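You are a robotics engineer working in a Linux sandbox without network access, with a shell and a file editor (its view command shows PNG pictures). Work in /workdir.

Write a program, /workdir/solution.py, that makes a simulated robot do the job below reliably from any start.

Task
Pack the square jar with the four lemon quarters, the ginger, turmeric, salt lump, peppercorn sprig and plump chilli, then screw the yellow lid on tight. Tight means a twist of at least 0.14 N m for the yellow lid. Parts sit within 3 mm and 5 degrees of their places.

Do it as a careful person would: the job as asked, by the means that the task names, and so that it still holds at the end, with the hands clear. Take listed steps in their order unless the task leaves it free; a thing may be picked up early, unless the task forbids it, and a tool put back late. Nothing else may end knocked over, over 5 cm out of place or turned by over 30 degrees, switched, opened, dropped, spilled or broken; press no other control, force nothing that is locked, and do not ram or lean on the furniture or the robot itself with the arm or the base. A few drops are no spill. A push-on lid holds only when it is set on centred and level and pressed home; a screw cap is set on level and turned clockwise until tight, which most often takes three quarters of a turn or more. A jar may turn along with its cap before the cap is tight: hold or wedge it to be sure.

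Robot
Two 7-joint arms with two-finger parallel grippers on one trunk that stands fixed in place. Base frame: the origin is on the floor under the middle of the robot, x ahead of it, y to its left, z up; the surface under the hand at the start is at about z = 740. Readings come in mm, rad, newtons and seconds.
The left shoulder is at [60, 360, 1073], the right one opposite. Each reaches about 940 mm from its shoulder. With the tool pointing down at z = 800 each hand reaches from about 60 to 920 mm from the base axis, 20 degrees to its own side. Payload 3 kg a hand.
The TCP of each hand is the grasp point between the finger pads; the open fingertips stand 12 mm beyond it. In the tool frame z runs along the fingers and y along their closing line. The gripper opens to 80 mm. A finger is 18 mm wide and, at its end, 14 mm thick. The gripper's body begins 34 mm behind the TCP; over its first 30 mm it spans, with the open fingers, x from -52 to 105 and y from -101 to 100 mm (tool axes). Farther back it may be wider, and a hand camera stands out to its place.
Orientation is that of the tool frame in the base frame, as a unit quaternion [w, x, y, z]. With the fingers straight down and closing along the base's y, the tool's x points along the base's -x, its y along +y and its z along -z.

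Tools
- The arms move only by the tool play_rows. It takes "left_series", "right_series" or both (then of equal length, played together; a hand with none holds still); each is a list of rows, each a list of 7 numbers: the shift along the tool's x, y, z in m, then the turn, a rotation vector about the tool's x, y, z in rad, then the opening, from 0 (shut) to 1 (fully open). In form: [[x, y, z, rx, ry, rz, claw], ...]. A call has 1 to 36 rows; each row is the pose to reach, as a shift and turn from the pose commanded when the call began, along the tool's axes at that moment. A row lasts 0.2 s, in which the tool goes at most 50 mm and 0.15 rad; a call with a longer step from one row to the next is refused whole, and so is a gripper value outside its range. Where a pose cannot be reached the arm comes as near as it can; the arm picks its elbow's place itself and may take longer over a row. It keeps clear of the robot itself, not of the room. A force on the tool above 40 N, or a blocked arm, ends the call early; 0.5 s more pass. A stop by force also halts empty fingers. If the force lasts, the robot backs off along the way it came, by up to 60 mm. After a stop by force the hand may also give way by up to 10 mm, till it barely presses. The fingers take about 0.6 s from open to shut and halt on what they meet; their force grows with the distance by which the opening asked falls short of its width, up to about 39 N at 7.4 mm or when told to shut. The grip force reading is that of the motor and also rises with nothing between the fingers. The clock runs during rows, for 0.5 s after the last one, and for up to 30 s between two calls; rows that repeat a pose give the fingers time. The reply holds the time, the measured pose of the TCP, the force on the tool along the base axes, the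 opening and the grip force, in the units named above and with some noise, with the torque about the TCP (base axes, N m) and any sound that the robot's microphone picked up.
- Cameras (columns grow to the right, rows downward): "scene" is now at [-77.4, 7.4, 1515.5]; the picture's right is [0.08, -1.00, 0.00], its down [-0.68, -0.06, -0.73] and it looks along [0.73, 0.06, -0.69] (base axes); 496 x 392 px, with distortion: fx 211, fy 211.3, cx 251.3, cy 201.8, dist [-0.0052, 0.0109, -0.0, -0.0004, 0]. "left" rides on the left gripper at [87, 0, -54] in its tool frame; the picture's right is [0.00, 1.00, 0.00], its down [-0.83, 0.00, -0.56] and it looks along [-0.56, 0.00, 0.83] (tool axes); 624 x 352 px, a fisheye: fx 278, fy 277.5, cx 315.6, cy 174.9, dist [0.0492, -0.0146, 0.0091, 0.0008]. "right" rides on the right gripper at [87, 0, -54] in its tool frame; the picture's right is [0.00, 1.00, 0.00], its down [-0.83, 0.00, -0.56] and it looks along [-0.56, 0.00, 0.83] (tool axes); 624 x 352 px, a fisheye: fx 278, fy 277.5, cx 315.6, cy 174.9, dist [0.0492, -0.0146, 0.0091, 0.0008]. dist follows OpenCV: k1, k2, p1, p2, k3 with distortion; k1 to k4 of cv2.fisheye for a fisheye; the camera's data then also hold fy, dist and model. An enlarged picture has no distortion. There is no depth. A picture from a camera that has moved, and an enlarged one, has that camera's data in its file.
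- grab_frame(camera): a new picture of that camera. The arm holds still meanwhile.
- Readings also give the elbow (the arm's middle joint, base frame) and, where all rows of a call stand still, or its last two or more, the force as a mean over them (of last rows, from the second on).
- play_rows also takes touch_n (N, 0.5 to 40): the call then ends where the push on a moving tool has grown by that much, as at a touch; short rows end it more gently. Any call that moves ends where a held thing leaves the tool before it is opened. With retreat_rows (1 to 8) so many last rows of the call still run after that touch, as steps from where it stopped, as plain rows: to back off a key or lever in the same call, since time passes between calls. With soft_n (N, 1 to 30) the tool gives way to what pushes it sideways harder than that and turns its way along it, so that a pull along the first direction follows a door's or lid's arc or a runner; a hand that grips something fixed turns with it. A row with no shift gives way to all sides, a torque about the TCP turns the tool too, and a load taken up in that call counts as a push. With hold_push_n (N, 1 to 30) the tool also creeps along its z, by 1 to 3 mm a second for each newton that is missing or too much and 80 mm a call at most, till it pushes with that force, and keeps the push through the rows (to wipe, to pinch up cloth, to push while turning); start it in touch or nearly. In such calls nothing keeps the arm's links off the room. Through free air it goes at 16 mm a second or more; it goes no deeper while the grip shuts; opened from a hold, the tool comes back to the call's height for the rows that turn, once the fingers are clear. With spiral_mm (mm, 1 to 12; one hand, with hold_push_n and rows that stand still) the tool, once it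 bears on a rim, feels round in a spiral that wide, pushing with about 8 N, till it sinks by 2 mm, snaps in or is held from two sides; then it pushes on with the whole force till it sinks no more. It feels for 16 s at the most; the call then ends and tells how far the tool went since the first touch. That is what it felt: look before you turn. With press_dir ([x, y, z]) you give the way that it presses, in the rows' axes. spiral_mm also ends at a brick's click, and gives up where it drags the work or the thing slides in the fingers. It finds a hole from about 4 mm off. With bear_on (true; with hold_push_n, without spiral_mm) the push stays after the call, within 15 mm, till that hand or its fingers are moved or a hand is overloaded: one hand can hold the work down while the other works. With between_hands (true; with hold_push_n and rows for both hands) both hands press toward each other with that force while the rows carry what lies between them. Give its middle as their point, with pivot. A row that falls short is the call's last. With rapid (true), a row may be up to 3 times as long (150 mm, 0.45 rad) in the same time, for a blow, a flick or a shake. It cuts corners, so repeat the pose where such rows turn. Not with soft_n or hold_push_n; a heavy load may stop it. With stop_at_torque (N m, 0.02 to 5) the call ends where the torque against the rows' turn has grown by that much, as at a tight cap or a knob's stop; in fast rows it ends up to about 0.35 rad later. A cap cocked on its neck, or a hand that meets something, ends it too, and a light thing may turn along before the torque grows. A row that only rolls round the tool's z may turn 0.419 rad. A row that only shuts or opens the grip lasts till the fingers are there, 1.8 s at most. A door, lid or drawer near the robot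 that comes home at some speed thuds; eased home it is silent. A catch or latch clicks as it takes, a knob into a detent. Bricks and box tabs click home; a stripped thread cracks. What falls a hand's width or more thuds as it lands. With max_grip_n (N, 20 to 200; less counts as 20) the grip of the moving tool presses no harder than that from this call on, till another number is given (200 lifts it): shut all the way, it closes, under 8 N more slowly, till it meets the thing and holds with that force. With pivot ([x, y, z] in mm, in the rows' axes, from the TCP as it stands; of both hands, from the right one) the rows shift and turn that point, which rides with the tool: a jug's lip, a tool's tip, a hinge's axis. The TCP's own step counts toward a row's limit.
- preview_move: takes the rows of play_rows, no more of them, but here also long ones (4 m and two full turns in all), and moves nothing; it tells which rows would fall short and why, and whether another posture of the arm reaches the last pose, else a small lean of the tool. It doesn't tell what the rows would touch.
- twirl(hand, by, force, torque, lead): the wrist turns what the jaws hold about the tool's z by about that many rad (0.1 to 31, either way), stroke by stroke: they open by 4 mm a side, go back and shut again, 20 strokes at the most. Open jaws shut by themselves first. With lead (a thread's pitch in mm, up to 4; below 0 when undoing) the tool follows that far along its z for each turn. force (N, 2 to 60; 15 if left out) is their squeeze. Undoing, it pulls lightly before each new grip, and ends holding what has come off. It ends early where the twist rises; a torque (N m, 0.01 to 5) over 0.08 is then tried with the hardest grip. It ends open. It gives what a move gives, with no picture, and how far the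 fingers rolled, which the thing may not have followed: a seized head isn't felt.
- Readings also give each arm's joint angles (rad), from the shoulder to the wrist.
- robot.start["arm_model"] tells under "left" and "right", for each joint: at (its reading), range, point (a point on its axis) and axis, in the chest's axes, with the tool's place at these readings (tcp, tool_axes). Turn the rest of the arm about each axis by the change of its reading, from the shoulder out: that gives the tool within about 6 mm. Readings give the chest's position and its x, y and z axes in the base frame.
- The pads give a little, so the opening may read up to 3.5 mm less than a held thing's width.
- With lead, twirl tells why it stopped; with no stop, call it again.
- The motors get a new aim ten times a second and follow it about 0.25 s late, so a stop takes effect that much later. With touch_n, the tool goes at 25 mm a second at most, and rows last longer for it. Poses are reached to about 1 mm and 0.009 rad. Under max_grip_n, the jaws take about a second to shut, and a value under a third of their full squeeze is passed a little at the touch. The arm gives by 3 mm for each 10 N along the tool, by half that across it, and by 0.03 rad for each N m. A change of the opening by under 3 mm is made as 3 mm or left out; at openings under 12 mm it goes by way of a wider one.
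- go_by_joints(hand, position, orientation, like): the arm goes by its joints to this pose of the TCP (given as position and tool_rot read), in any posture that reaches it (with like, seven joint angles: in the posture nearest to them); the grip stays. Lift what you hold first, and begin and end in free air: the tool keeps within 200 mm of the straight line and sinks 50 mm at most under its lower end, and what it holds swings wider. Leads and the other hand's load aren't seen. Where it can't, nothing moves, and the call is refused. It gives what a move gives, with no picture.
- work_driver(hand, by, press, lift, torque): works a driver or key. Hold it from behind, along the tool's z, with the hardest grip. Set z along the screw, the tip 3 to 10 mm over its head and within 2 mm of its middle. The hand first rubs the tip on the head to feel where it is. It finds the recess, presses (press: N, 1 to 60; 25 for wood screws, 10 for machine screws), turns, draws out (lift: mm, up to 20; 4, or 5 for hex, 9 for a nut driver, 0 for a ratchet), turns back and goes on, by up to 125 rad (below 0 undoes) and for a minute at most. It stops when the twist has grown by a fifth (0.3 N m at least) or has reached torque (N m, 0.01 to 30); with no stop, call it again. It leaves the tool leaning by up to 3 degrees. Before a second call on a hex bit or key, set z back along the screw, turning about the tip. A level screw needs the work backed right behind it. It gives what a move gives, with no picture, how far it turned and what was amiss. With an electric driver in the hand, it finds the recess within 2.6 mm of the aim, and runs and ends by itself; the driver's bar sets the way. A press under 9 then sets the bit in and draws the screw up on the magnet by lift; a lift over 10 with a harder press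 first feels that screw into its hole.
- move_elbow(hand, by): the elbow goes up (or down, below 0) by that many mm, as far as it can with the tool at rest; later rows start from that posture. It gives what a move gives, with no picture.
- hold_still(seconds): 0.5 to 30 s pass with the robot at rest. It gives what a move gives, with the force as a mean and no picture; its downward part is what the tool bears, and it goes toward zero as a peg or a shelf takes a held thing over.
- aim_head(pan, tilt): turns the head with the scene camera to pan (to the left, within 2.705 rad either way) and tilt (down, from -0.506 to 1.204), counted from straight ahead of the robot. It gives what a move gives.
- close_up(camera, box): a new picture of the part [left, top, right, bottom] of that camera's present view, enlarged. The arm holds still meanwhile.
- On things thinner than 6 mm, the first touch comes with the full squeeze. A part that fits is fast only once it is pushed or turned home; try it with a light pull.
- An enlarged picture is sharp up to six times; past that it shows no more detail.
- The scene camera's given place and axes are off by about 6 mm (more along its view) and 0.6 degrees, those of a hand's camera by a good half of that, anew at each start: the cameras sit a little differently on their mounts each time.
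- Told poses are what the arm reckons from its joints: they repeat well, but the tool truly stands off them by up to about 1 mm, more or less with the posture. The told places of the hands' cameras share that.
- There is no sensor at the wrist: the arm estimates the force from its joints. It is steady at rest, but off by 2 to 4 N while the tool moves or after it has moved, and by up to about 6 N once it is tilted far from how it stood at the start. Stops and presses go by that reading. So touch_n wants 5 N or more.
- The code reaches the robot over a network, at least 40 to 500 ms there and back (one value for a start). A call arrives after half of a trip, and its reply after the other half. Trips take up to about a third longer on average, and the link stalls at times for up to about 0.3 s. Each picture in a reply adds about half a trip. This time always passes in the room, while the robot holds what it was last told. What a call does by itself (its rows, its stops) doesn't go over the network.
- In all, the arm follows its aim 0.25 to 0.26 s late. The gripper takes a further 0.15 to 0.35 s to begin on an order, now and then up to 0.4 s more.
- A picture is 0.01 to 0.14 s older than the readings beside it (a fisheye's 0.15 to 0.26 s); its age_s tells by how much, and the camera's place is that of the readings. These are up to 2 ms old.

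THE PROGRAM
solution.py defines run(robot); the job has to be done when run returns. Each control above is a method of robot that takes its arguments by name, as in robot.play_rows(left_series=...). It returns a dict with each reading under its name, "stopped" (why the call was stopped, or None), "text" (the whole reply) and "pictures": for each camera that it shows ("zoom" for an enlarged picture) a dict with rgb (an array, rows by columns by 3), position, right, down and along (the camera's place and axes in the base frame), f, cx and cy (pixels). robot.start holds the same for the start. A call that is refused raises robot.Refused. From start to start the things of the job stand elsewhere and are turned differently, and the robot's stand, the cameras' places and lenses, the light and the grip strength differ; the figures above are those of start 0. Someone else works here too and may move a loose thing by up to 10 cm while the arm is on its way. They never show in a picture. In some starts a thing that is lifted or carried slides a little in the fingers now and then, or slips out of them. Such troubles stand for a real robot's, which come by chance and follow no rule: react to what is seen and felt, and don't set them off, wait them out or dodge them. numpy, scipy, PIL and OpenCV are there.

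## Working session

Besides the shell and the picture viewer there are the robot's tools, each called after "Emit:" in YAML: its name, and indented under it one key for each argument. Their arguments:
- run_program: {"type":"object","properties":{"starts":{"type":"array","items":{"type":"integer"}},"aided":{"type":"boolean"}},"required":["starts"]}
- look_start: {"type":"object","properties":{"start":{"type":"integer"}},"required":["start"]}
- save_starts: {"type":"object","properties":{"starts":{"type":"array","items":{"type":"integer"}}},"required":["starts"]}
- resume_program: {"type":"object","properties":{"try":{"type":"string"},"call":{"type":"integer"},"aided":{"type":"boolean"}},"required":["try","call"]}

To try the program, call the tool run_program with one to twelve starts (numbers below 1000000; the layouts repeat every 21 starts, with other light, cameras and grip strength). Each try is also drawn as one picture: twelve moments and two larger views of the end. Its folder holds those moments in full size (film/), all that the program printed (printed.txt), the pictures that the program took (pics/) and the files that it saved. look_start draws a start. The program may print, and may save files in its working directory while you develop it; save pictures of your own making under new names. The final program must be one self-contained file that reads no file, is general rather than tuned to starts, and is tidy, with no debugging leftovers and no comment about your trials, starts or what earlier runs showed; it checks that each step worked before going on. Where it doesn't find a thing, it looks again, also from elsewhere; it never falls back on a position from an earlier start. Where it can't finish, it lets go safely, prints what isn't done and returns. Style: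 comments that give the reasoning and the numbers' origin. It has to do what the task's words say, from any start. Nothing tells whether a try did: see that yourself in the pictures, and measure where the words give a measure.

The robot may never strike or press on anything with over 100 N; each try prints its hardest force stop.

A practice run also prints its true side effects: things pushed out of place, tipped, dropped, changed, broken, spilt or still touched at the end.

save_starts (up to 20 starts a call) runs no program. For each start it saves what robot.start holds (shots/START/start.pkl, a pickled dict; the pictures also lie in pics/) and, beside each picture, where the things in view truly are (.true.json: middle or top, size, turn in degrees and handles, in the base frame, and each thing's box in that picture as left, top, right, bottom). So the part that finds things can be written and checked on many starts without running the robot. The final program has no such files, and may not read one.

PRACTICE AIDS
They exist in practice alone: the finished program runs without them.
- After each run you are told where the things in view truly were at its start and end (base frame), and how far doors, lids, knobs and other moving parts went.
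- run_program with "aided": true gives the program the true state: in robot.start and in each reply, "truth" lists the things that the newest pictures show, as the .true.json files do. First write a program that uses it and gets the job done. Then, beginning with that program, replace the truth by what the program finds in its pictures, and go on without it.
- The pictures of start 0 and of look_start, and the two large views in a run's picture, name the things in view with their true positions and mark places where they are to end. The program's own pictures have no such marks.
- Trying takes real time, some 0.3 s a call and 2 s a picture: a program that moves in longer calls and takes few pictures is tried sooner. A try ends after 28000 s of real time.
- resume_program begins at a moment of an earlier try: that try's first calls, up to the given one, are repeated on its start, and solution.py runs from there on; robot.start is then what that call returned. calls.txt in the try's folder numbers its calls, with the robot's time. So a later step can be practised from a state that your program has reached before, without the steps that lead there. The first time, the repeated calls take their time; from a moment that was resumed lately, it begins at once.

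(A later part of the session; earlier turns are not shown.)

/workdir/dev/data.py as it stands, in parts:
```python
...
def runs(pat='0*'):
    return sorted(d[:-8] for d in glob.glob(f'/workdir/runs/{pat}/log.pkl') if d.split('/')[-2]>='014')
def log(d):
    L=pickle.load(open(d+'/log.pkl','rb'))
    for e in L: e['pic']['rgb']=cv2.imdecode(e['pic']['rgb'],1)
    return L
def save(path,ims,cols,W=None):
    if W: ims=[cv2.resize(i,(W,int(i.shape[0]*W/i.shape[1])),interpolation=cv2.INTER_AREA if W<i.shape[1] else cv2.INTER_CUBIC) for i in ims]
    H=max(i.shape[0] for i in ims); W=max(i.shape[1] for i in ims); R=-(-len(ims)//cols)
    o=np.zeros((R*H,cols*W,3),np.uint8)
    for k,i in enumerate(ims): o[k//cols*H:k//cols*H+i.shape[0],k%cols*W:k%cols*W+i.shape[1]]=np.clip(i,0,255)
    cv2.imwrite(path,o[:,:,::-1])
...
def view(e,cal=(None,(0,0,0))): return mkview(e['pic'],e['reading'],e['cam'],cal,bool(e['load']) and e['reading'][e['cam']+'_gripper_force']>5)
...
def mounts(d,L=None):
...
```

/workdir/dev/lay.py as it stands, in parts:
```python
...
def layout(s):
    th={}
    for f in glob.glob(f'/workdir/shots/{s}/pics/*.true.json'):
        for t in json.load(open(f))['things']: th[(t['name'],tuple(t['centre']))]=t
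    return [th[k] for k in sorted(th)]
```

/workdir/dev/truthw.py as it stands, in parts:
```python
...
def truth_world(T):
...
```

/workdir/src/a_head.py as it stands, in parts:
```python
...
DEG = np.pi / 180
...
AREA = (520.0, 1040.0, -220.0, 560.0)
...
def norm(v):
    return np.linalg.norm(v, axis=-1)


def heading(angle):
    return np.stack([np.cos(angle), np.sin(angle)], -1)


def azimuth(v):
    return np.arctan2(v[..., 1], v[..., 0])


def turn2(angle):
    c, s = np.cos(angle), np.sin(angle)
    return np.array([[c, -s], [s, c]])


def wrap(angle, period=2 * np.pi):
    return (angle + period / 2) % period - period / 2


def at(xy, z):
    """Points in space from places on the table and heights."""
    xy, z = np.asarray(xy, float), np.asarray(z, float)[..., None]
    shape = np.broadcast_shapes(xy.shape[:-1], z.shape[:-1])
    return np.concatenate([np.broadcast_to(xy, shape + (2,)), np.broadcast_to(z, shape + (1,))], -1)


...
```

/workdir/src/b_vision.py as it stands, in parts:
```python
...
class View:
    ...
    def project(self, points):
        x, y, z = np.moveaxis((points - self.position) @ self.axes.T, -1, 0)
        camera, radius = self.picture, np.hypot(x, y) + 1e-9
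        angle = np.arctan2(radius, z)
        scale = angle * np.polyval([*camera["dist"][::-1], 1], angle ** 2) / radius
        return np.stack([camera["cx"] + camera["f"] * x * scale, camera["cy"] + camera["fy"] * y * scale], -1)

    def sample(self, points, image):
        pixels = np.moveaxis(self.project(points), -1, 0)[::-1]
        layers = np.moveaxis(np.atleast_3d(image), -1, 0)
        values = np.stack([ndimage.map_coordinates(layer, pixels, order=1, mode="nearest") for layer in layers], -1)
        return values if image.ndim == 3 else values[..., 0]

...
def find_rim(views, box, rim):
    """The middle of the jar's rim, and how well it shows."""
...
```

```bash
cd /workdir; cat src/d_job.py; cat dev/aid.py dev/data.py dev/truthw.py dev/v1.py
```

```text
# ---------------------------------------------------------------- moving

@dataclass
class Load:
    """What a hand holds, and how it was gripped."""
    thing: Thing
    pose: Pose
    width: float         # the opening that the grip read
    aim: np.ndarray      # in the tool's frame, the point that has to meet the mouth's middle


class Hand:
    """One arm. Each move is checked against the pose that is read afterwards."""

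    def __init__(self, job, name):
        self.job, self.name, self.arm = job, name, Arm(name, job.reading)
        self.opening = 80.0
        self.shift = np.zeros(3)     # how far the camera sits from its told place, tool frame
        self.station = None

    def read(self, what):
        return np.array(self.job.reading[f"{self.name}_{what}"], float)

    @property
    def p(self):
        return self.read("position")

    @property
    def rot(self):
        return Rotation.from_quat(self.read("tool_rot"), scalar_first=True).as_matrix()

    @property
    def width(self):
        return float(self.read("gripper_width"))

    def play(self, steps, **limits):
        """Plays rows of shift (mm) and turn in the tool's frame; tells if they were stopped."""
        rows = [[*(np.array(step[:3]) / 1000).tolist(), *map(float, step[3:]), self.opening / 80] for step in steps]
        return bool(self.job.call("play_rows", **{f"{self.name}_series": rows}, **limits)["stopped"])

    def step_to(self, p, rot):
        return np.r_[self.rot.T @ (p - self.p), Rotation.from_matrix(self.rot.T @ rot).as_rotvec()]

    def slide(self, p, rot=None, step=30.0, **limits):
        """Goes straight to a pose; tells if a touch stopped it."""
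        self.station = None
        whole = self.step_to(p, self.rot if rot is None else rot)
        count = int(min(max(norm(whole[:3]) / step, norm(whole[3:]) / 0.12), 35)) + 1
        if self.play(np.linspace(0, whole, count + 1)[1:], **limits):
            return True
        if norm(p - self.p) > 6:
            raise Trouble(f"the {self.name} arm fell short")
        return False

    def lower(self, p, rot=None):
        """Goes slowly to a pose that should be free. 8 N is twice the force's error."""
        if self.slide(p, rot, touch_n=8):
            self.slide(self.p + 5 * UP)
            raise Trouble(f"the {self.name} hand touched something")

    def rise(self):
        if self.p[2] < TRANSIT - 5:
            self.slide(at(self.p[:2], TRANSIT))

    def travel(self, p, rot, like=None):
        """Goes by the joints, high over everything. The robot refuses some such moves
        with a load; rows then trace the same way."""
        self.rise()
        self.station = None
        q = self.arm.posture(p[None], rot[None])[0] if like is None else like[None]
        q = self.arm.solve(p[None], rot[None], q, 20)[0][0]
        quat = Rotation.from_matrix(rot).as_quat(scalar_first=True)
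        try:
            self.job.call("go_by_joints", hand=self.name, position=p.tolist(), orientation=quat.tolist(), like=q.tolist())
        except Trouble:
            start = self.read("joint angles")
            way = self.arm.forward(np.linspace(start, q, int(np.abs(q - start).max() / 0.6) + 2)[1:-1])
            for pose in [*zip(*way[:2]), (p, rot)]:
                if self.slide(*pose):
                    break
        if norm(self.step_to(p, rot) / [10, 10, 10, 0.1, 0.1, 0.1]) > 1:
            raise Trouble(f"the {self.name} arm did not arrive")

    def grip(self, opening, force=20):
        self.opening = float(np.clip(opening, 0, 80))
        self.play([np.zeros(6)], max_grip_n=force)

    def look(self):
        picture = self.job.call("grab_frame", camera=self.name)["pictures"][self.name]
        return View(picture, self)

    def zoom(self, p, radius):
        """An enlarged picture of what lies within the radius of a point."""
        x, y, z = (self.rot.T @ (p - self.p) - [87, 0, -54]) @ np.array([[0, 1, 0], [-0.83, 0, -0.56], [-0.56, 0, 0.83]]).T
        r = np.hypot(x, y)
        u, v = np.array([x, y]) / r * np.arctan2(r, z) * 278 + [315.6, 174.9]
        half = 278 * radius / np.hypot(r, z)
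        box = np.clip([u - half, v - half, u + half, v + half], 0, [624, 352, 624, 352])
        return View(self.job.call("close_up", camera=self.name, box=[int(b) for b in box])["pictures"]["zoom"], self)


# ---------------------------------------------------------------- the job

# Where each hand waits, out of the other's way, and where it looks down on its board:
# TCP, facing and lean.
STATIONS = {
    ("left", "wait"): ((480, 520, 1080), 125, -15), ("right", "wait"): ((480, -330, 1080), 225, -15),
    ("left", "over"): ((750, 280, 1040), 10, 20), ("right", "over"): ((750, -40, 1040), 0, 20),
    ("left", "front"): ((640, 240, 1060), 180, 0), ("right", "front"): ((640, -20, 1060), 180, 0),
}

# Within this turn the hand on the lid clears the camera of the hand that holds the jar.
STROKE = 80 * DEG


class Job:
    def __init__(self, robot):
        self.robot, self.reading = robot, robot.start
        self.hands = {name: Hand(self, name) for name in HANDS}
        self.arms = {name: hand.arm for name, hand in self.hands.items()}
        self.world, self.home, self.load = World(), None, None
        self.packed = dict.fromkeys(WANTED, 0)
        self.tight = False
        self.busy = "left"

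    def call(self, control, **arguments):
        try:
            reply = getattr(self.robot, control)(**arguments)
        except self.robot.Refused as refusal:
            raise Trouble(f"{control} was refused: {refusal}") from None
        if "left_position" in reply:
            self.reading = reply
        return reply

    def send(self, name, station):
        hand = self.hands[name]
        if station != "wait":
            self.take(name)
        if hand.station != station:
            p, facing, lean = STATIONS[name, station]
            hand.travel(np.array(p, float), tool_axes(facing * DEG, lean * DEG))
            hand.station = station
        return hand

    def take(self, name):
        """The hand that works next, with the other one out of its way."""
        self.send(HANDS[name == "left"], "wait")
        self.busy = name
        return self.hands[name]

    def approach(self, pose):
        hand = self.take(pose.hand)
        hand.travel(pose.above, pose.rot, pose.q)
        return hand

    def survey(self):
        views = [self.send(self.busy, "over").look(), self.hands[HANDS[self.busy == "left"]].look()]
        self.world = see_world(views, self.world)
        if self.home is None:
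            self.home = self.world.jar

    def check_load(self):
        hand = self.hands[self.load.pose.hand]
        if hand.width < 0.6 * self.load.width:
            name, self.load = self.load.thing.name, None
            raise Trouble(f"the {name} slipped out")

    def fetch(self, thing, pose):
        """Picks up a piece or the lid, after a last look from close by."""
        hand = self.approach(pose)
        hand.grip(pose.opening)
        hand.look()
        hand.lower(pose.p + 55 * UP, pose.rot)
        seen = see_again(hand.look(), thing, self.world)
        if seen is None or norm(seen.xy - thing.xy) > 7:
            raise Trouble(f"the {thing.name} is no longer there")
        p = at(seen.xy, pose.p[2])
        hand.slide(p + 30 * UP, pose.rot)
        hand.lower(p, pose.rot)
        hand.grip(0)
        if not 0.5 * thing.width < hand.width < thing.width + 12:
            raise Trouble(f"the fingers missed the {thing.name}")
        if thing is self.world.lid:
            aim = at(hand.p[:2], thing.floor)
        else:
            # Halfway from the middle to the end that will hang down.
            end = heading(pose.facing + wrap(seen.angle - pose.facing, np.pi))
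            aim = at(seen.xy + end * (thing.length - thing.width) / 3, thing.floor + 8)
        self.load = Load(thing, pose, hand.width, hand.rot.T @ (aim - hand.p))
        hand.rise()
        self.check_load()

    def drop_in(self):
        """Lets the piece go end first into the jar."""
        poses = mouth_poses(self.arms[self.load.pose.hand], self.world, self.load)
        if not poses:
            raise Trouble("the jar is out of this hand's reach")
        pose, hand = poses[0], self.take(poses[0].hand)
        # Less leant and drawn back, the camera looks past the piece into the mouth.
        hand.travel(pose.above + at(50 * heading(pose.facing), 0), tool_axes(pose.facing, -25 * DEG), pose.q)
        self.check_load()
        jar = see_again(hand.look(), self.world.jar, self.world)
        if jar is None or norm(jar.xy - self.world.jar.xy) > 7:
            raise Trouble("the jar is no longer there")
        p = pose.p + at(jar.xy - self.world.jar.xy, 0)
        hand.slide(p + 35 * UP, pose.rot)
        hand.look()
        hand.lower(p, pose.rot)
        self.check_load()
        hand.grip(hand.width + 16)
        self.packed[self.load.thing.name] += 1
        self.load = None
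        hand.rise()

    def move_jar(self, spot):
        """Carries the jar by its neck, only just clear of what is on the way."""
        world = self.world
        poses = [pose for arm in self.arms.values() for pose in neck_grips(arm, world, spot)]
        if not poses:
            raise Trouble("no hand can move the jar")
        pose = min(poses, key=lambda pose: pose.cost)
        hand = self.approach(pose)
        hand.grip(pose.opening)
        jar = see_again(hand.look(), world.jar, world)
        if jar is None or norm(jar.xy - world.jar.xy) > 7:
            raise Trouble("the jar is no longer there")
        p = at(jar.xy, pose.p[2])
        hand.slide(p + 35 * UP, pose.rot)
        hand.lower(p, pose.rot)
        hand.grip(0, 200)
        if hand.width > 40:
            lift = path_height(world, spot) - jar.floor + 6
            hand.slide(p + lift * UP, step=5)
            hand.slide(at(spot, p[2] + lift), step=15)
            if hand.slide(at(spot, p[2] + world.floor(spot) - jar.floor - 1), touch_n=8):
                hand.slide(hand.p + 1.5 * UP)
        hand.grip(pose.opening)
        hand.rise()

    def set_lid(self):
        """Sets the lid on the neck, held level as it was picked up."""
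        world, load = self.world, self.load
        poses = lid_on_poses(self.arms["left"], world, load)
        if not poses:
            raise Trouble("the jar is out of this hand's reach")
        hand = self.approach(poses[0])
        self.check_load()
        jar = see_again(hand.look(), world.jar, world)
        hand.zoom(at(world.jar.xy, world.rim), 40)
        if jar is None or norm(jar.xy - world.jar.xy) > 7:
            raise Trouble("the jar is no longer there")
        p = poses[0].p + at(jar.xy - world.jar.xy, 0)
        hand.slide(p + 30 * UP, poses[0].rot)
        hand.slide(p + 16 * UP, poses[0].rot)
        stopped = hand.slide(p - 4 * UP, poses[0].rot, step=1.0, touch_n=6)
        print("lid set", stopped, hand.p - p, hand.read("force"))
        hand.grip(poses[0].opening)
        self.load = None
        hand.rise()
        hand.look()

    def screw(self):
        """Turns the lid stroke by stroke, till the hand that holds the jar feels it tight."""
        world = self.world
        holds = holding_poses(self.arms["right"], world)
        if not holds:
            raise Trouble("the jar cannot be held where it stands")
        hold, holder, hand = holds[0], self.approach(holds[0]), self.hands["left"]
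        holder.grip(80)
        holder.look()
        holder.lower(hold.p, hold.rot)
        holder.lower(hold.p + at(BACK_OFF * heading(hold.facing), 0), hold.rot)
        holder.grip(0, 200)
        if abs(holder.width - 2 * JAR_HALF) > 5:
            raise Trouble("the fingers missed the jar")
        start = tool_axes(hold.facing + STROKE / 2)
        hand.travel(at(world.jar.xy, TRANSIT), start)
        hand.grip(74)
        lid = see_again(hand.look(), world.jar, world)
        hand.zoom(at(world.jar.xy, world.rim), 40)
        if lid is None or norm(lid.xy - world.jar.xy) > 7:
            raise Trouble("the lid is no longer there")

        def twist():
            lever = holder.p - at(lid.xy, holder.p[2])
            return -(holder.read("ft_torque") + np.cross(lever, holder.read("force")) / 1000)[2]

        p, turned, twists = at(lid.xy, world.rim + 4), 0.0, [twist()]
        hand.lower(p, start)
        felt = 0.0
        while not self.tight and turned < 4 * np.pi:
            print("   idle %.2f" % twist())
            hand.grip(0)
            left = STROKE
            while left > 1e-3 and not self.tight:
                turn = min(left, (20 if felt < 0.1 else 5) * DEG)
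                stopped = hand.play([[0, 0, 0, 0, 0, turn * min(i / 4, 1)] for i in range(1, 7)], stop_at_torque=0.6)
                left, turned = left - turn, turned + turn
                twists.append(twist())
                felt = twists[-1] - np.median(twists[:9])
                print("   turned %.0f raw %.2f felt %.2f own %.2f" % (turned / DEG, twists[-1], felt, hand.read("ft_torque")[2]), stopped, hand.p, hand.read("force"), holder.read("force"), hand.width)
                self.tight = felt > 0.35
            hand.grip(74)
            if not self.tight:
                hand.slide(p, start)
        hand.rise()
        hand.look()
        self.send("left", "wait")
        holder.grip(80)
        holder.slide(hold.p, hold.rot, step=10)
        holder.rise()
        self.busy = "left"

    def step(self):
        """Does whatever comes next; tells when nothing is left."""
        self.survey()
        world = self.world
        if self.tight:
            if norm(world.jar.xy - self.home.xy) < 25:
                return True
            self.move_jar(self.home.xy)
        elif world.capped:
            self.screw()
        elif self.load is None:
            things = sorted(world.pieces, key=lambda piece: (list(WANTED).index(piece.name), piece.xy[0])) + [world.lid]
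            pose, spot = choose_step(self.arms, world, things)
            if pose:
                self.fetch(things[0], pose)
            elif spot is not None:
                self.move_jar(spot)
            else:
                raise Trouble(f"no grip reaches the {things[0].name}")
        if self.load:
            self.set_lid() if self.load.thing.name == "lid" else self.drop_in()
        return False

    def recover(self):
        for name, hand in self.hands.items():
            if not (self.load and self.load.pose.hand == name):
                hand.grip(max(hand.opening, hand.width + 16))
            hand.rise()

    def work(self):
        for _ in range(22):
            try:
                if self.step():
                    break
            except Trouble as trouble:
                print("Trying again:", trouble)
                self.recover()
        for name in HANDS:
            self.send(name, "wait")


def run(robot):
    Job(robot).work()

# ======== development shim
import pickle, sys
LOG=[]; TRUTH={}; 
class View:
    def __init__(s,pic,hand): s.pic=pic
def inside(t):
    j=TRUTH.get('square jar')
    return j and np.hypot(*(np.array(t['centre'])-j[0]['centre'])[:2])<30 and t['centre'][2]<845
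def note_truth(job,reply):
    T=reply.get('truth')
    if T is None: return
    for n in {t['name'] for t in T}:
        new=[t for t in T if t['name']==n]
        if n!='lemon quarter':
            o=TRUTH.get(n)
            if o and not (n in KINDS and inside(new[0])) and np.linalg.norm(np.array(o[0]['centre'])-new[0]['centre'])>2.5 and (not job.load or KINDS.get(n,('lid',))[0]!=job.load.thing.name):
                print('   [%.0f] moved'%job.reading['time_s'],n,o[0]['centre'],'->',new[0]['centre'],'yaw',o[0]['yaw'],new[0]['yaw'],'tilt',new[0]['tilt'],'hands',job.reading.get('left_position'),job.reading.get('right_position'))
            TRUTH[n]=new
        else:
            old=TRUTH.get(n,[])
            for t in new:
                if old and not inside(t) and min(np.linalg.norm(np.array(o['centre'])-t['centre']) for o in old)>2.5 and not job.load: print('   [%.0f] lemon at'%job.reading['time_s'],t['centre'],'tilt',t['tilt'],'hands',job.reading['left_position'])
            TRUTH[n]=new
_call=Job.call
def call(self,control,**kw):
    try: r=_call(self,control,**kw)
    except Trouble as e: raise
    ex=[l for l in r['text'].split('\n') if 'heard' in l or 'reach' in l]
    if r['stopped'] or (ex and not(ex==['heard: thud'] and sys._getframe(3).f_code.co_name=='drop_in' and sys._getframe(2).f_code.co_name=='grip')): print('   [%.0f]'%r.get('time_s',0),control,r['stopped'],ex)
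    if control in('grab_frame','close_up'):
        note_truth(self,r)
        for k,pic in r['pictures'].items():
            f=sys._getframe(1); tags=[]
            while f and len(tags)<4: tags.append(f.f_code.co_name); f=f.f_back
            pic=dict(pic); pic['rgb']=cv2.imencode('.png',np.ascontiguousarray(pic['rgb']))[1]
            LOG.append(dict(pic=pic,cam=kw['camera'],kind=k,tags=tags,truth=r.get('truth'),all={k:list(v) for k,v in TRUTH.items()},reading={k:v for k,v in self.reading.items() if k not in('pictures','truth','text','arm_model')},station=self.hands[kw['camera']].station if kw['camera']!='scene' else None,load=self.load.thing.name if self.load else None))
    return r
Job.call=call
def on_table(T):
    jar=[t for t in T if t['name']=='square jar'][0]['centre']
    return [t for t in T if t['name'] not in KINDS or (np.hypot(t['centre'][0]-jar[0],t['centre'][1]-jar[1])>30 and 700<t['centre'][2]<790)]
def see_world(views,old):
    T={}
    for e in LOG[-len(views):]:
        for t in e['truth']: T[(t['name'],tuple(t['centre']))]=t
    T=list(T.values()); names={t['name'] for t in T}
    T+=[t for n,v in TRUTH.items() if n not in names for t in v]
    w=truth_world(on_table(T))
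    return w
def see_again(view,thing,world):
    w=truth_world(on_table([t for v in TRUTH.values() for t in v]))
    c=[t for t in w.pieces+[w.jar,w.lid] if t and t.name==thing.name]
    return min(c,key=lambda t:norm(t.xy-thing.xy)) if c else None
_fetch=Job.fetch
def fetch(self,thing,pose):
    print('[%.0f] fetch'%self.reading['time_s'],thing.name,thing.xy,pose.hand,'facing %.0f lean %.0f cost %.1f'%(pose.facing/DEG,pose.lean/DEG,pose.cost))
    _fetch(self,thing,pose); print('    width',self.load.width,self.hands[pose.hand].width)
Job.fetch=fetch
_mj=Job.move_jar
def move_jar(self,spot):
    print('[%.0f] move jar'%self.reading['time_s'],self.world.jar.xy,spot); _mj(self,spot)
Job.move_jar=move_jar
def run(robot):
    OUT=open('out.txt','w'); keep=sys.stdout; sys.stdout=OUT
    job=Job(robot); note_truth(job,robot.start)
    try:
        for n in HANDS:
            for st in('front','over'):
                h=job.send(n,st); h.look()
            for box in([180,225,270,335],[360,225,450,335]): job.call('close_up',camera=n,box=box)
        job.work()
        print('end',job.reading['time_s'],[(t['name'][:6],t['centre'][2]) for v in TRUTH.values() for t in v if t['name'] in KINDS])
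    finally:
        OUT.close(); sys.stdout=keep
        pickle.dump(LOG,open('log.pkl','wb'))
import pickle,glob,cv2,numpy as np
def runs(pat='0*'):
    return sorted(d[:-8] for d in glob.glob(f'/workdir/runs/{pat}/log.pkl') if d.split('/')[-2]>='014')
def log(d):
    L=pickle.load(open(d+'/log.pkl','rb'))
    for e in L: e['pic']['rgb']=cv2.imdecode(e['pic']['rgb'],1)
    return L
def save(path,ims,cols,W=None):
    if W: ims=[cv2.resize(i,(W,int(i.shape[0]*W/i.shape[1])),interpolation=cv2.INTER_AREA if W<i.shape[1] else cv2.INTER_CUBIC) for i in ims]
    H=max(i.shape[0] for i in ims); W=max(i.shape[1] for i in ims); R=-(-len(ims)//cols)
    o=np.zeros((R*H,cols*W,3),np.uint8)
    for k,i in enumerate(ims): o[k//cols*H:k//cols*H+i.shape[0],k%cols*W:k%cols*W+i.shape[1]]=np.clip(i,0,255)
    cv2.imwrite(path,o[:,:,::-1])
exec(open('/workdir/src/a_head.py').read()+open('/workdir/src/b_vision.py').read()+open('/workdir/dev/truthw.py').read(),globals())
np.set_printoptions(precision=2,suppress=True,linewidth=170)
def mkview(pic,r,h,cal=(None,(0,0,0)),loaded=False):
    return View(pic,np.array(r[h+'_position']),Rotation.from_quat(r[h+'_tool_rot'],scalar_first=True).as_matrix(),r[h+'_gripper_width'],loaded,*cal)
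def view(e,cal=(None,(0,0,0))): return mkview(e['pic'],e['reading'],e['cam'],cal,bool(e['load']) and e['reading'][e['cam']+'_gripper_force']>5)
def start(s): return pickle.load(open(f'/workdir/shots/{s}/start.pkl','rb'))

def mounts(d,L=None):
    import os
    if os.path.exists(d+'/cal.pkl'): return pickle.load(open(d+'/cal.pkl','rb'))
    L=L or log(d); S=start(int(d.split('start')[1])); out={}
    for h in HANDS:
        m=find_mount(mkview(S['pictures'][h],S,h))
        vs=[view(e,(m,(0,0,0))) for e in L[:8] if e['cam']==h and e['kind']!='zoom']
        lids=[find_lid(v,AREA,TABLE) for v in vs]
        t=find_tilt(vs,[at(l.xy,748) for l in lids]) if all(lids) else np.zeros(3)
        print(d,h,m,t/DEG,[l and l.xy for l in lids])
        out[h]=(m,t)
    pickle.dump(out,open(d+'/cal.pkl','wb')); return out
def tr(e,name):
    t=[t for t in e['truth'] if t['name']==name]; return t[0] if t else None
def ortho(v,xy,z,half,res,img=None):
    g=np.arange(-half,half+res/2,res); G=np.stack(np.meshgrid(g,g,indexing='ij'),-1)
    return v.sample(at(xy+G,z),v.picture['rgb'].astype(np.float32) if img is None else img)
KINDS={'lemon quarter':('lemon',45,18),'ginger knob':('ginger',35,20),'turmeric finger':('turmeric',38,15),'rock salt lump':('salt',23,22),'peppercorn sprig':('peppercorn',45,15),'plump chilli':('chilli',38,16)}
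def truth_world(T):
    w=World(); g=lambda n:[t for t in T if t['name']==n]
    for n,src,dy in (('lemon board','lemon quarter',-43.5),('spice board','rock salt lump',35)):
        if g(n): t=g(n)[0]; w.boards.append(Thing(n,np.array(t['centre'][:2],float),TABLE,(t['yaw']+90)*DEG))
        elif g(src): w.boards.append(Thing(n,np.mean([t['centre'][:2] for t in g(src)],0),TABLE,(np.mean([t['yaw'] for t in g(src)])+dy+90)*DEG))
    for t in T:
        xy=np.array(t['centre'][:2],float)
        if t['name']=='square jar': w.jar=Thing('jar',xy,float(w.floor(xy)),t['yaw']*DEG)
        elif t['name']=='yellow lid': w.lid=Thing('lid',xy,t['centre'][2]-8.,0,59,59)
        elif t['name'] in KINDS:
            n,l,wd=KINDS[t['name']]; w.pieces.append(Thing(n,xy,float(w.floor(xy)),(t['yaw']+45)*DEG,l,wd))
    if w.lid and w.lid.floor>850 and norm(w.lid.xy-w.jar.xy)<5 and w.lid.floor<875: w.capped=True
    if w.lid and w.lid.floor>800: w.lid=None
    return w
import sys,time; sys.path.insert(0,'/workdir/dev')
from data import *
from lay import layout
for d in runs():
    L=log(d); M=mounts(d,L); W=truth_world(layout(int(d.split('start')[1])))
    vs=[view(L[i],M[L[i]['cam']]) for i in(0,4)]
    t=time.time(); xy,sc=find_rim(vs,AREA,868); t1=time.time(); a=jar_angle(vs,xy,740); B=find_boards(vs,[]); t2=time.time()
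    print('  rim',xy-W.jar.xy,'%.2f'%sc,'yaw %.0f'%(wrap(a-W.jar.angle,np.pi/2)/DEG),'lid',*[find_lid(v,AREA,740).xy-W.lid.xy for v in vs],'boards',[(b.xy-min(W.boards,key=lambda c:norm(c.xy-b.xy)).xy,round(wrap(b.angle-min(W.boards,key=lambda c:norm(c.xy-b.xy)).angle,np.pi)/DEG)) for b in B],'%.1f %.1f'%(t1-t,t2-t1))
```

```bash
cd /workdir; cat > dev/v2.py <<'E'
import sys; sys.path.insert(0,'/workdir/dev')
from data import *
from lay import layout
ims=[]
for d in runs()[:6]:
    L=log(d); M=mounts(d,L); W=truth_world(layout(int(d.split('start')[1])))
    for i in (0,4,1,5):
        v=view(L[i],M[L[i]['cam']])
        u=v.project(at(W.jar.xy,805)).astype(int)
        im=np.pad(v.picture['rgb'],((80,80),(80,80),(0,0)))[u[1]+20:u[1]+140,u[0]+20:u[0]+140]
        im=cv2.resize(im,(360,360),interpolation=cv2.INTER_CUBIC)
        for sx,sy in ((1,1),(1,-1),(-1,1),(-1,-1)):
            for z in (740,):
                p=v.project(at(W.jar.xy+turn2(W.jar.angle)@[29*sx,29*sy],z)); cv2.circle(im,tuple(((p-u+60+.5)*3).astype(int)),2,(255,0,0),-1)
        ims.append(im)
save('/tmp/a.png',ims[:16],4)
E
python dev/v2.py; cat dev/lay.py
```

```text
import json,glob
def layout(s):
    th={}
    for f in glob.glob(f'/workdir/shots/{s}/pics/*.true.json'):
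        for t in json.load(open(f))['things']: th[(t['name'],tuple(t['centre']))]=t
    return [th[k] for k in sorted(th)]
```

View /tmp/a.png

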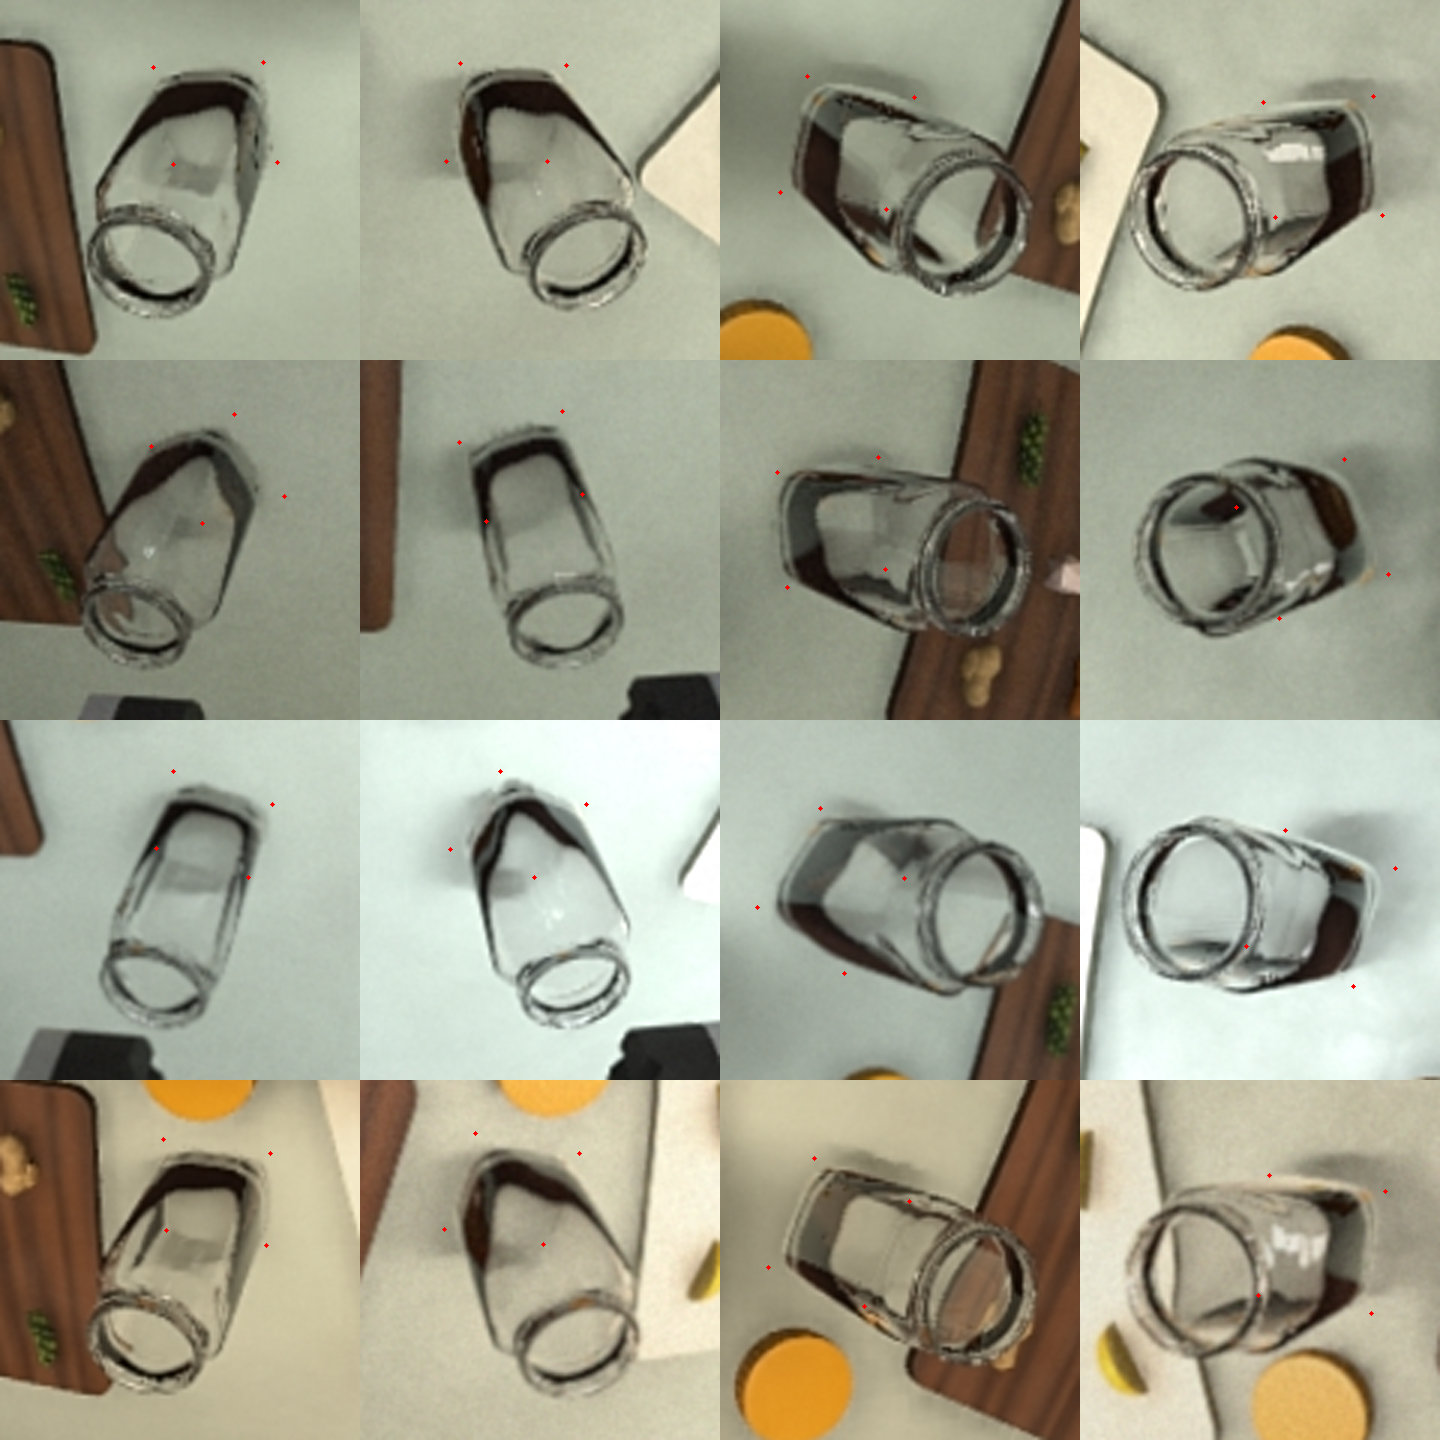

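```bash
cd /workdir; cat > dev/v3.py <<'E'
import sys; sys.path.insert(0,'/workdir/dev')
from data import *
from lay import layout
D=[]
for d in runs():
    L=log(d); M=mounts(d,L); W=truth_world(layout(int(d.split('start')[1])))
    D.append((d,W,[view(L[i],M[L[i]['cam']]) for i in (0,4,1,5)]))
def foot(view,xy,angles,h,r,z,reach=1.5):
    # rounded square
    t=np.linspace(-1,1,9)*(h-r); c=np.array([22.5,45,67.5])*DEG
    P=np.vstack([np.c_[np.full(9,h),t],(h-r)+r*heading(c)]); N=np.vstack([np.tile([1,0],(9,1)),heading(c)])
    R=np.array([[turn2(a+k*np.pi/2) for k in range(4)] for a in angles])
    P=np.einsum('akij,pj->akpi',R,P)+xy; N=np.einsum('akij,pj->akpi',R,N)
    tw=view.position[:2]-P; w=np.clip(((tw*N).sum(-1)/norm(tw)-0.1)*3,0,1)
    o,i=(view.sample(at(P+s*N,z),view.grey) for s in (reach,-reach))
    return (np.tanh((o-i)/0.6)*w).sum((1,2))/w.sum((1,2))
for z in (740,744,748,752):
  for r in (8,12):
    print(z,r,[round(np.mean([foot(v,W.jar.xy,[W.jar.angle],h,r,z)[0] for _,W,V in D for v in V]),2) for h in (20,21,22,23,24,25,26,27,28,29)])
A=np.arange(0,90,1)*DEG
for d,W,V in D:
    xy,_=find_rim(V[:2],AREA,868)
    out=[]
    for vs in (V[:2],V[2:],V):
        s=sum(foot(v,xy,A,26,10,748) for v in vs)/len(vs); out.append((round(wrap(A[s.argmax()]-W.jar.angle,np.pi/2)/DEG),round(s.max(),2)))
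    print(d,out)
E
python dev/v3.py
```

```text
740 8 [np.float64(0.38), np.float64(0.37), np.float64(0.32), np.float64(0.29), np.float64(0.32), np.float64(0.34), np.float64(0.28), np.float64(0.18), np.float64(0.1), np.float64(0.05)]
740 12 [np.float64(0.42), np.float64(0.4), np.float64(0.34), np.float64(0.28), np.float64(0.29), np.float64(0.35), np.float64(0.33), np.float64(0.23), np.float64(0.12), np.float64(0.05)]
744 8 [np.float64(0.41), np.float64(0.44), np.float64(0.41), np.float64(0.34), np.float64(0.3), np.float64(0.32), np.float64(0.33), np.float64(0.29), np.float64(0.21), np.float64(0.13)]
744 12 [np.float64(0.4), np.float64(0.46), np.float64(0.47), np.float64(0.4), np.float64(0.29), np.float64(0.27), np.float64(0.33), np.float64(0.35), np.float64(0.27), np.float64(0.15)]
748 8 [np.float64(0.3), np.float64(0.41), np.float64(0.5), np.float64(0.48), np.float64(0.38), np.float64(0.32), np.float64(0.31), np.float64(0.3), np.float64(0.27), np.float64(0.22)]
748 12 [np.float64(0.25), np.float64(0.36), np.float64(0.48), np.float64(0.55), np.float64(0.5), np.float64(0.35), np.float64(0.25), np.float64(0.29), np.float64(0.32), np.float64(0.28)]
752 8 [np.float64(0.14), np.float64(0.24), np.float64(0.37), np.float64(0.51), np.float64(0.55), np.float64(0.46), np.float64(0.36), np.float64(0.32), np.float64(0.27), np.float64(0.23)]
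752 12 [np.float64(0.1), np.float64(0.17), np.float64(0.28), np.float64(0.44), np.float64(0.59), np.float64(0.6), np.float64(0.46), np.float64(0.3), np.float64(0.25), np.float64(0.27)]
/workdir/runs/014_start0 [(2, np.float64(0.47)), (-16, np.float64(0.46)), (-12, np.float64(0.41))]
/workdir/runs/014_start1 [(-32, np.float64(0.18)), (-11, np.float64(0.33)), (-15, np.float64(0.22))]
/workdir/runs/015_start11 [(-43, np.float64(0.26)), (-10, np.float64(0.5)), (-9, np.float64(0.37))]
/workdir/runs/015_start16 [(5, np.float64(0.45)), (-10, np.float64(0.39)), (-7, np.float64(0.35))]
/workdir/runs/015_start2 [(7, np.float64(0.28)), (-5, np.float64(0.44)), (-4, np.float64(0.35))]
/workdir/runs/015_start3 [(-2, np.float64(0.38)), (17, np.float64(0.49)), (8, np.float64(0.39))]
/workdir/runs/015_start4 [(9, np.float64(0.47)), (14, np.float64(0.41)), (13, np.float64(0.43))]
/workdir/runs/015_start5 [(1, np.float64(0.44)), (-13, np.float64(0.43)), (-12, np.float64(0.37))]
/workdir/runs/015_start7 [(-1, np.float64(0.44)), (29, np.float64(0.39)), (14, np.float64(0.3))]
/workdir/runs/015_start8 [(3, np.float64(0.34)), (15, np.float64(0.46)), (10, np.float64(0.36))]
```

```bash
cd /workdir; sed -i '/^for z in/,$d' dev/v3.py; cat >> dev/v3.py <<'E'
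for z in (752,756,760):
  for r in (10,12,14,16):
    print(z,r,[float(round(np.mean([foot(v,W.jar.xy,[W.jar.angle],h,r,z)[0] for _,W,V in D for v in V]),2)) for h in (23,24,25,26,27,28,29)])
A=np.arange(0,90,1)*DEG
def sil(view,xy,angles,h,r,reach=1.5):
    out=[]
    tw=view.position[:2]-xy; dist=norm(tw); az=azimuth(tw)
    zs=np.linspace(765,835,12)
    res=0
    for s in (1,-1):
        n=heading(az+s*np.arccos(32/dist))
        C=np.array([[turn2(a+k*np.pi/2)@[h-r,h-r] for k in range(4)] for a in angles])
        c=C[np.arange(len(angles)),(C@n).argmax(1)]
        o,i=(view.sample(at((xy+c+(r+e)*n)[:,None],zs[None]),view.grey) for e in (reach,-reach))
        res=res+np.tanh(np.abs(o-i)/0.4).mean(1)
    return res/2
for r in (8,10,12,14):
    print('sil',r,[float(round(np.mean([sil(v,W.jar.xy,[W.jar.angle],h,r)[0] for _,W,V in D for v in V]),2)) for h in (26,27,28,29,30,31)])
for d,W,V in D:
    xy,_=find_rim(V[:2],AREA,868)
    out=[]
    for vs in (V[:2],V[2:],V):
        s=sum(foot(v,xy,A,25,13,753) for v in vs)/len(vs); out.append((round(wrap(A[s.argmax()]-W.jar.angle,np.pi/2)/DEG),float(round(s.max(),2))))
    for vs in (V[:2],V[2:],V):
        s=sum(sil(v,xy,A,29,10) for v in vs)/len(vs); out.append((round(wrap(A[s.argmax()]-W.jar.angle,np.pi/2)/DEG),float(round(s.max(),2))))
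    print(d,out)
E
python dev/v3.py
```

```text
752 10 [0.48, 0.58, 0.54, 0.39, 0.29, 0.27, 0.26]
752 12 [0.44, 0.59, 0.6, 0.46, 0.3, 0.25, 0.27]
752 14 [0.41, 0.57, 0.63, 0.53, 0.32, 0.22, 0.26]
752 16 [0.38, 0.55, 0.64, 0.58, 0.38, 0.21, 0.23]
756 10 [0.23, 0.41, 0.56, 0.59, 0.48, 0.35, 0.27]
756 12 [0.19, 0.36, 0.55, 0.64, 0.56, 0.38, 0.26]
756 14 [0.14, 0.31, 0.52, 0.65, 0.62, 0.44, 0.26]
756 16 [0.12, 0.27, 0.48, 0.64, 0.67, 0.5, 0.28]
760 10 [0.09, 0.17, 0.32, 0.49, 0.57, 0.52, 0.41]
760 12 [0.06, 0.12, 0.26, 0.46, 0.59, 0.59, 0.46]
760 14 [0.06, 0.09, 0.21, 0.41, 0.59, 0.64, 0.52]
760 16 [0.05, 0.07, 0.17, 0.36, 0.57, 0.66, 0.58]
sil 8 [0.7099999785423279, 0.7300000190734863, 0.5199999809265137, 0.23000000417232513, 0.11999999731779099, 0.07999999821186066]
sil 10 [0.6800000071525574, 0.7599999904632568, 0.6499999761581421, 0.3499999940395355, 0.14000000059604645, 0.07999999821186066]
sil 12 [0.6499999761581421, 0.7200000286102295, 0.7300000190734863, 0.5, 0.20000000298023224, 0.09000000357627869]
sil 14 [0.6200000047683716, 0.6899999976158142, 0.7599999904632568, 0.6299999952316284, 0.3199999928474426, 0.10999999940395355]
/workdir/runs/014_start0 [(0, 0.71), (-1, 0.64), (-1, 0.67), (42, 0.7200000286102295), (-15, 0.38999998569488525), (42, 0.550000011920929)]
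/workdir/runs/014_start1 [(38, 0.34), (-12, 0.3), (-11, 0.31), (9, 0.4000000059604645), (-32, 0.44999998807907104), (-32, 0.4000000059604645)]
/workdir/runs/015_start11 [(11, 0.64), (0, 0.7), (1, 0.66), (-6, 0.38999998569488525), (14, 0.7099999785423279), (14, 0.4699999988079071)]
/workdir/runs/015_start16 [(34, 0.56), (9, 0.47), (9, 0.45), (-28, 0.6000000238418579), (-9, 0.5799999833106995), (35, 0.4000000059604645)]
/workdir/runs/015_start2 [(37, 0.54), (0, 0.56), (12, 0.47), (-8, 0.4399999976158142), (12, 0.4699999988079071), (11, 0.3499999940395355)]
/workdir/runs/015_start3 [(29, 0.5), (3, 0.53), (3, 0.47), (19, 0.6700000166893005), (-35, 0.6000000238418579), (10, 0.5299999713897705)]
/workdir/runs/015_start4 [(-14, 0.66), (-1, 0.56), (-6, 0.58), (-27, 0.7400000095367432), (-6, 0.49000000953674316), (-37, 0.5099999904632568)]
/workdir/runs/015_start5 [(27, 0.57), (3, 0.53), (3, 0.51), (38, 0.5799999833106995), (-13, 0.4000000059604645), (38, 0.38999998569488525)]
/workdir/runs/015_start7 [(-27, 0.55), (-6, 0.63), (-6, 0.53), (34, 0.6200000047683716), (-17, 0.5199999809265137), (-18, 0.41999998688697815)]
/workdir/runs/015_start8 [(33, 0.53), (-3, 0.68), (-11, 0.55), (12, 0.5099999904632568), (-27, 0.6600000262260437), (-26, 0.44999998807907104)]
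```

```bash
cd /workdir; sed -i '/^for z in/,$d' dev/v3.py; cp dev/v3.py dev/v3h.py; cat >> dev/v3.py <<'E'
ims=[]
g=np.arange(-45,45,0.4); G=np.stack(np.meshgrid(g,g,indexing='ij'),-1)
for d,W,V in D[:1]+D[2:8]:
    for v in V:
        k=np.round((azimuth(v.position[:2]-W.jar.xy)-W.jar.angle)/(np.pi/2))
        ims.append(v.sample(at(W.jar.xy+G@turn2(W.jar.angle+k*np.pi/2).T,750),v.picture['rgb'].astype(np.float32)))
ims=[ims[4*i+j] for j in range(4) for i in range(7)]
save('/tmp/a.png',ims,7)
E
python dev/v3.py
```

```text
(no output)
```

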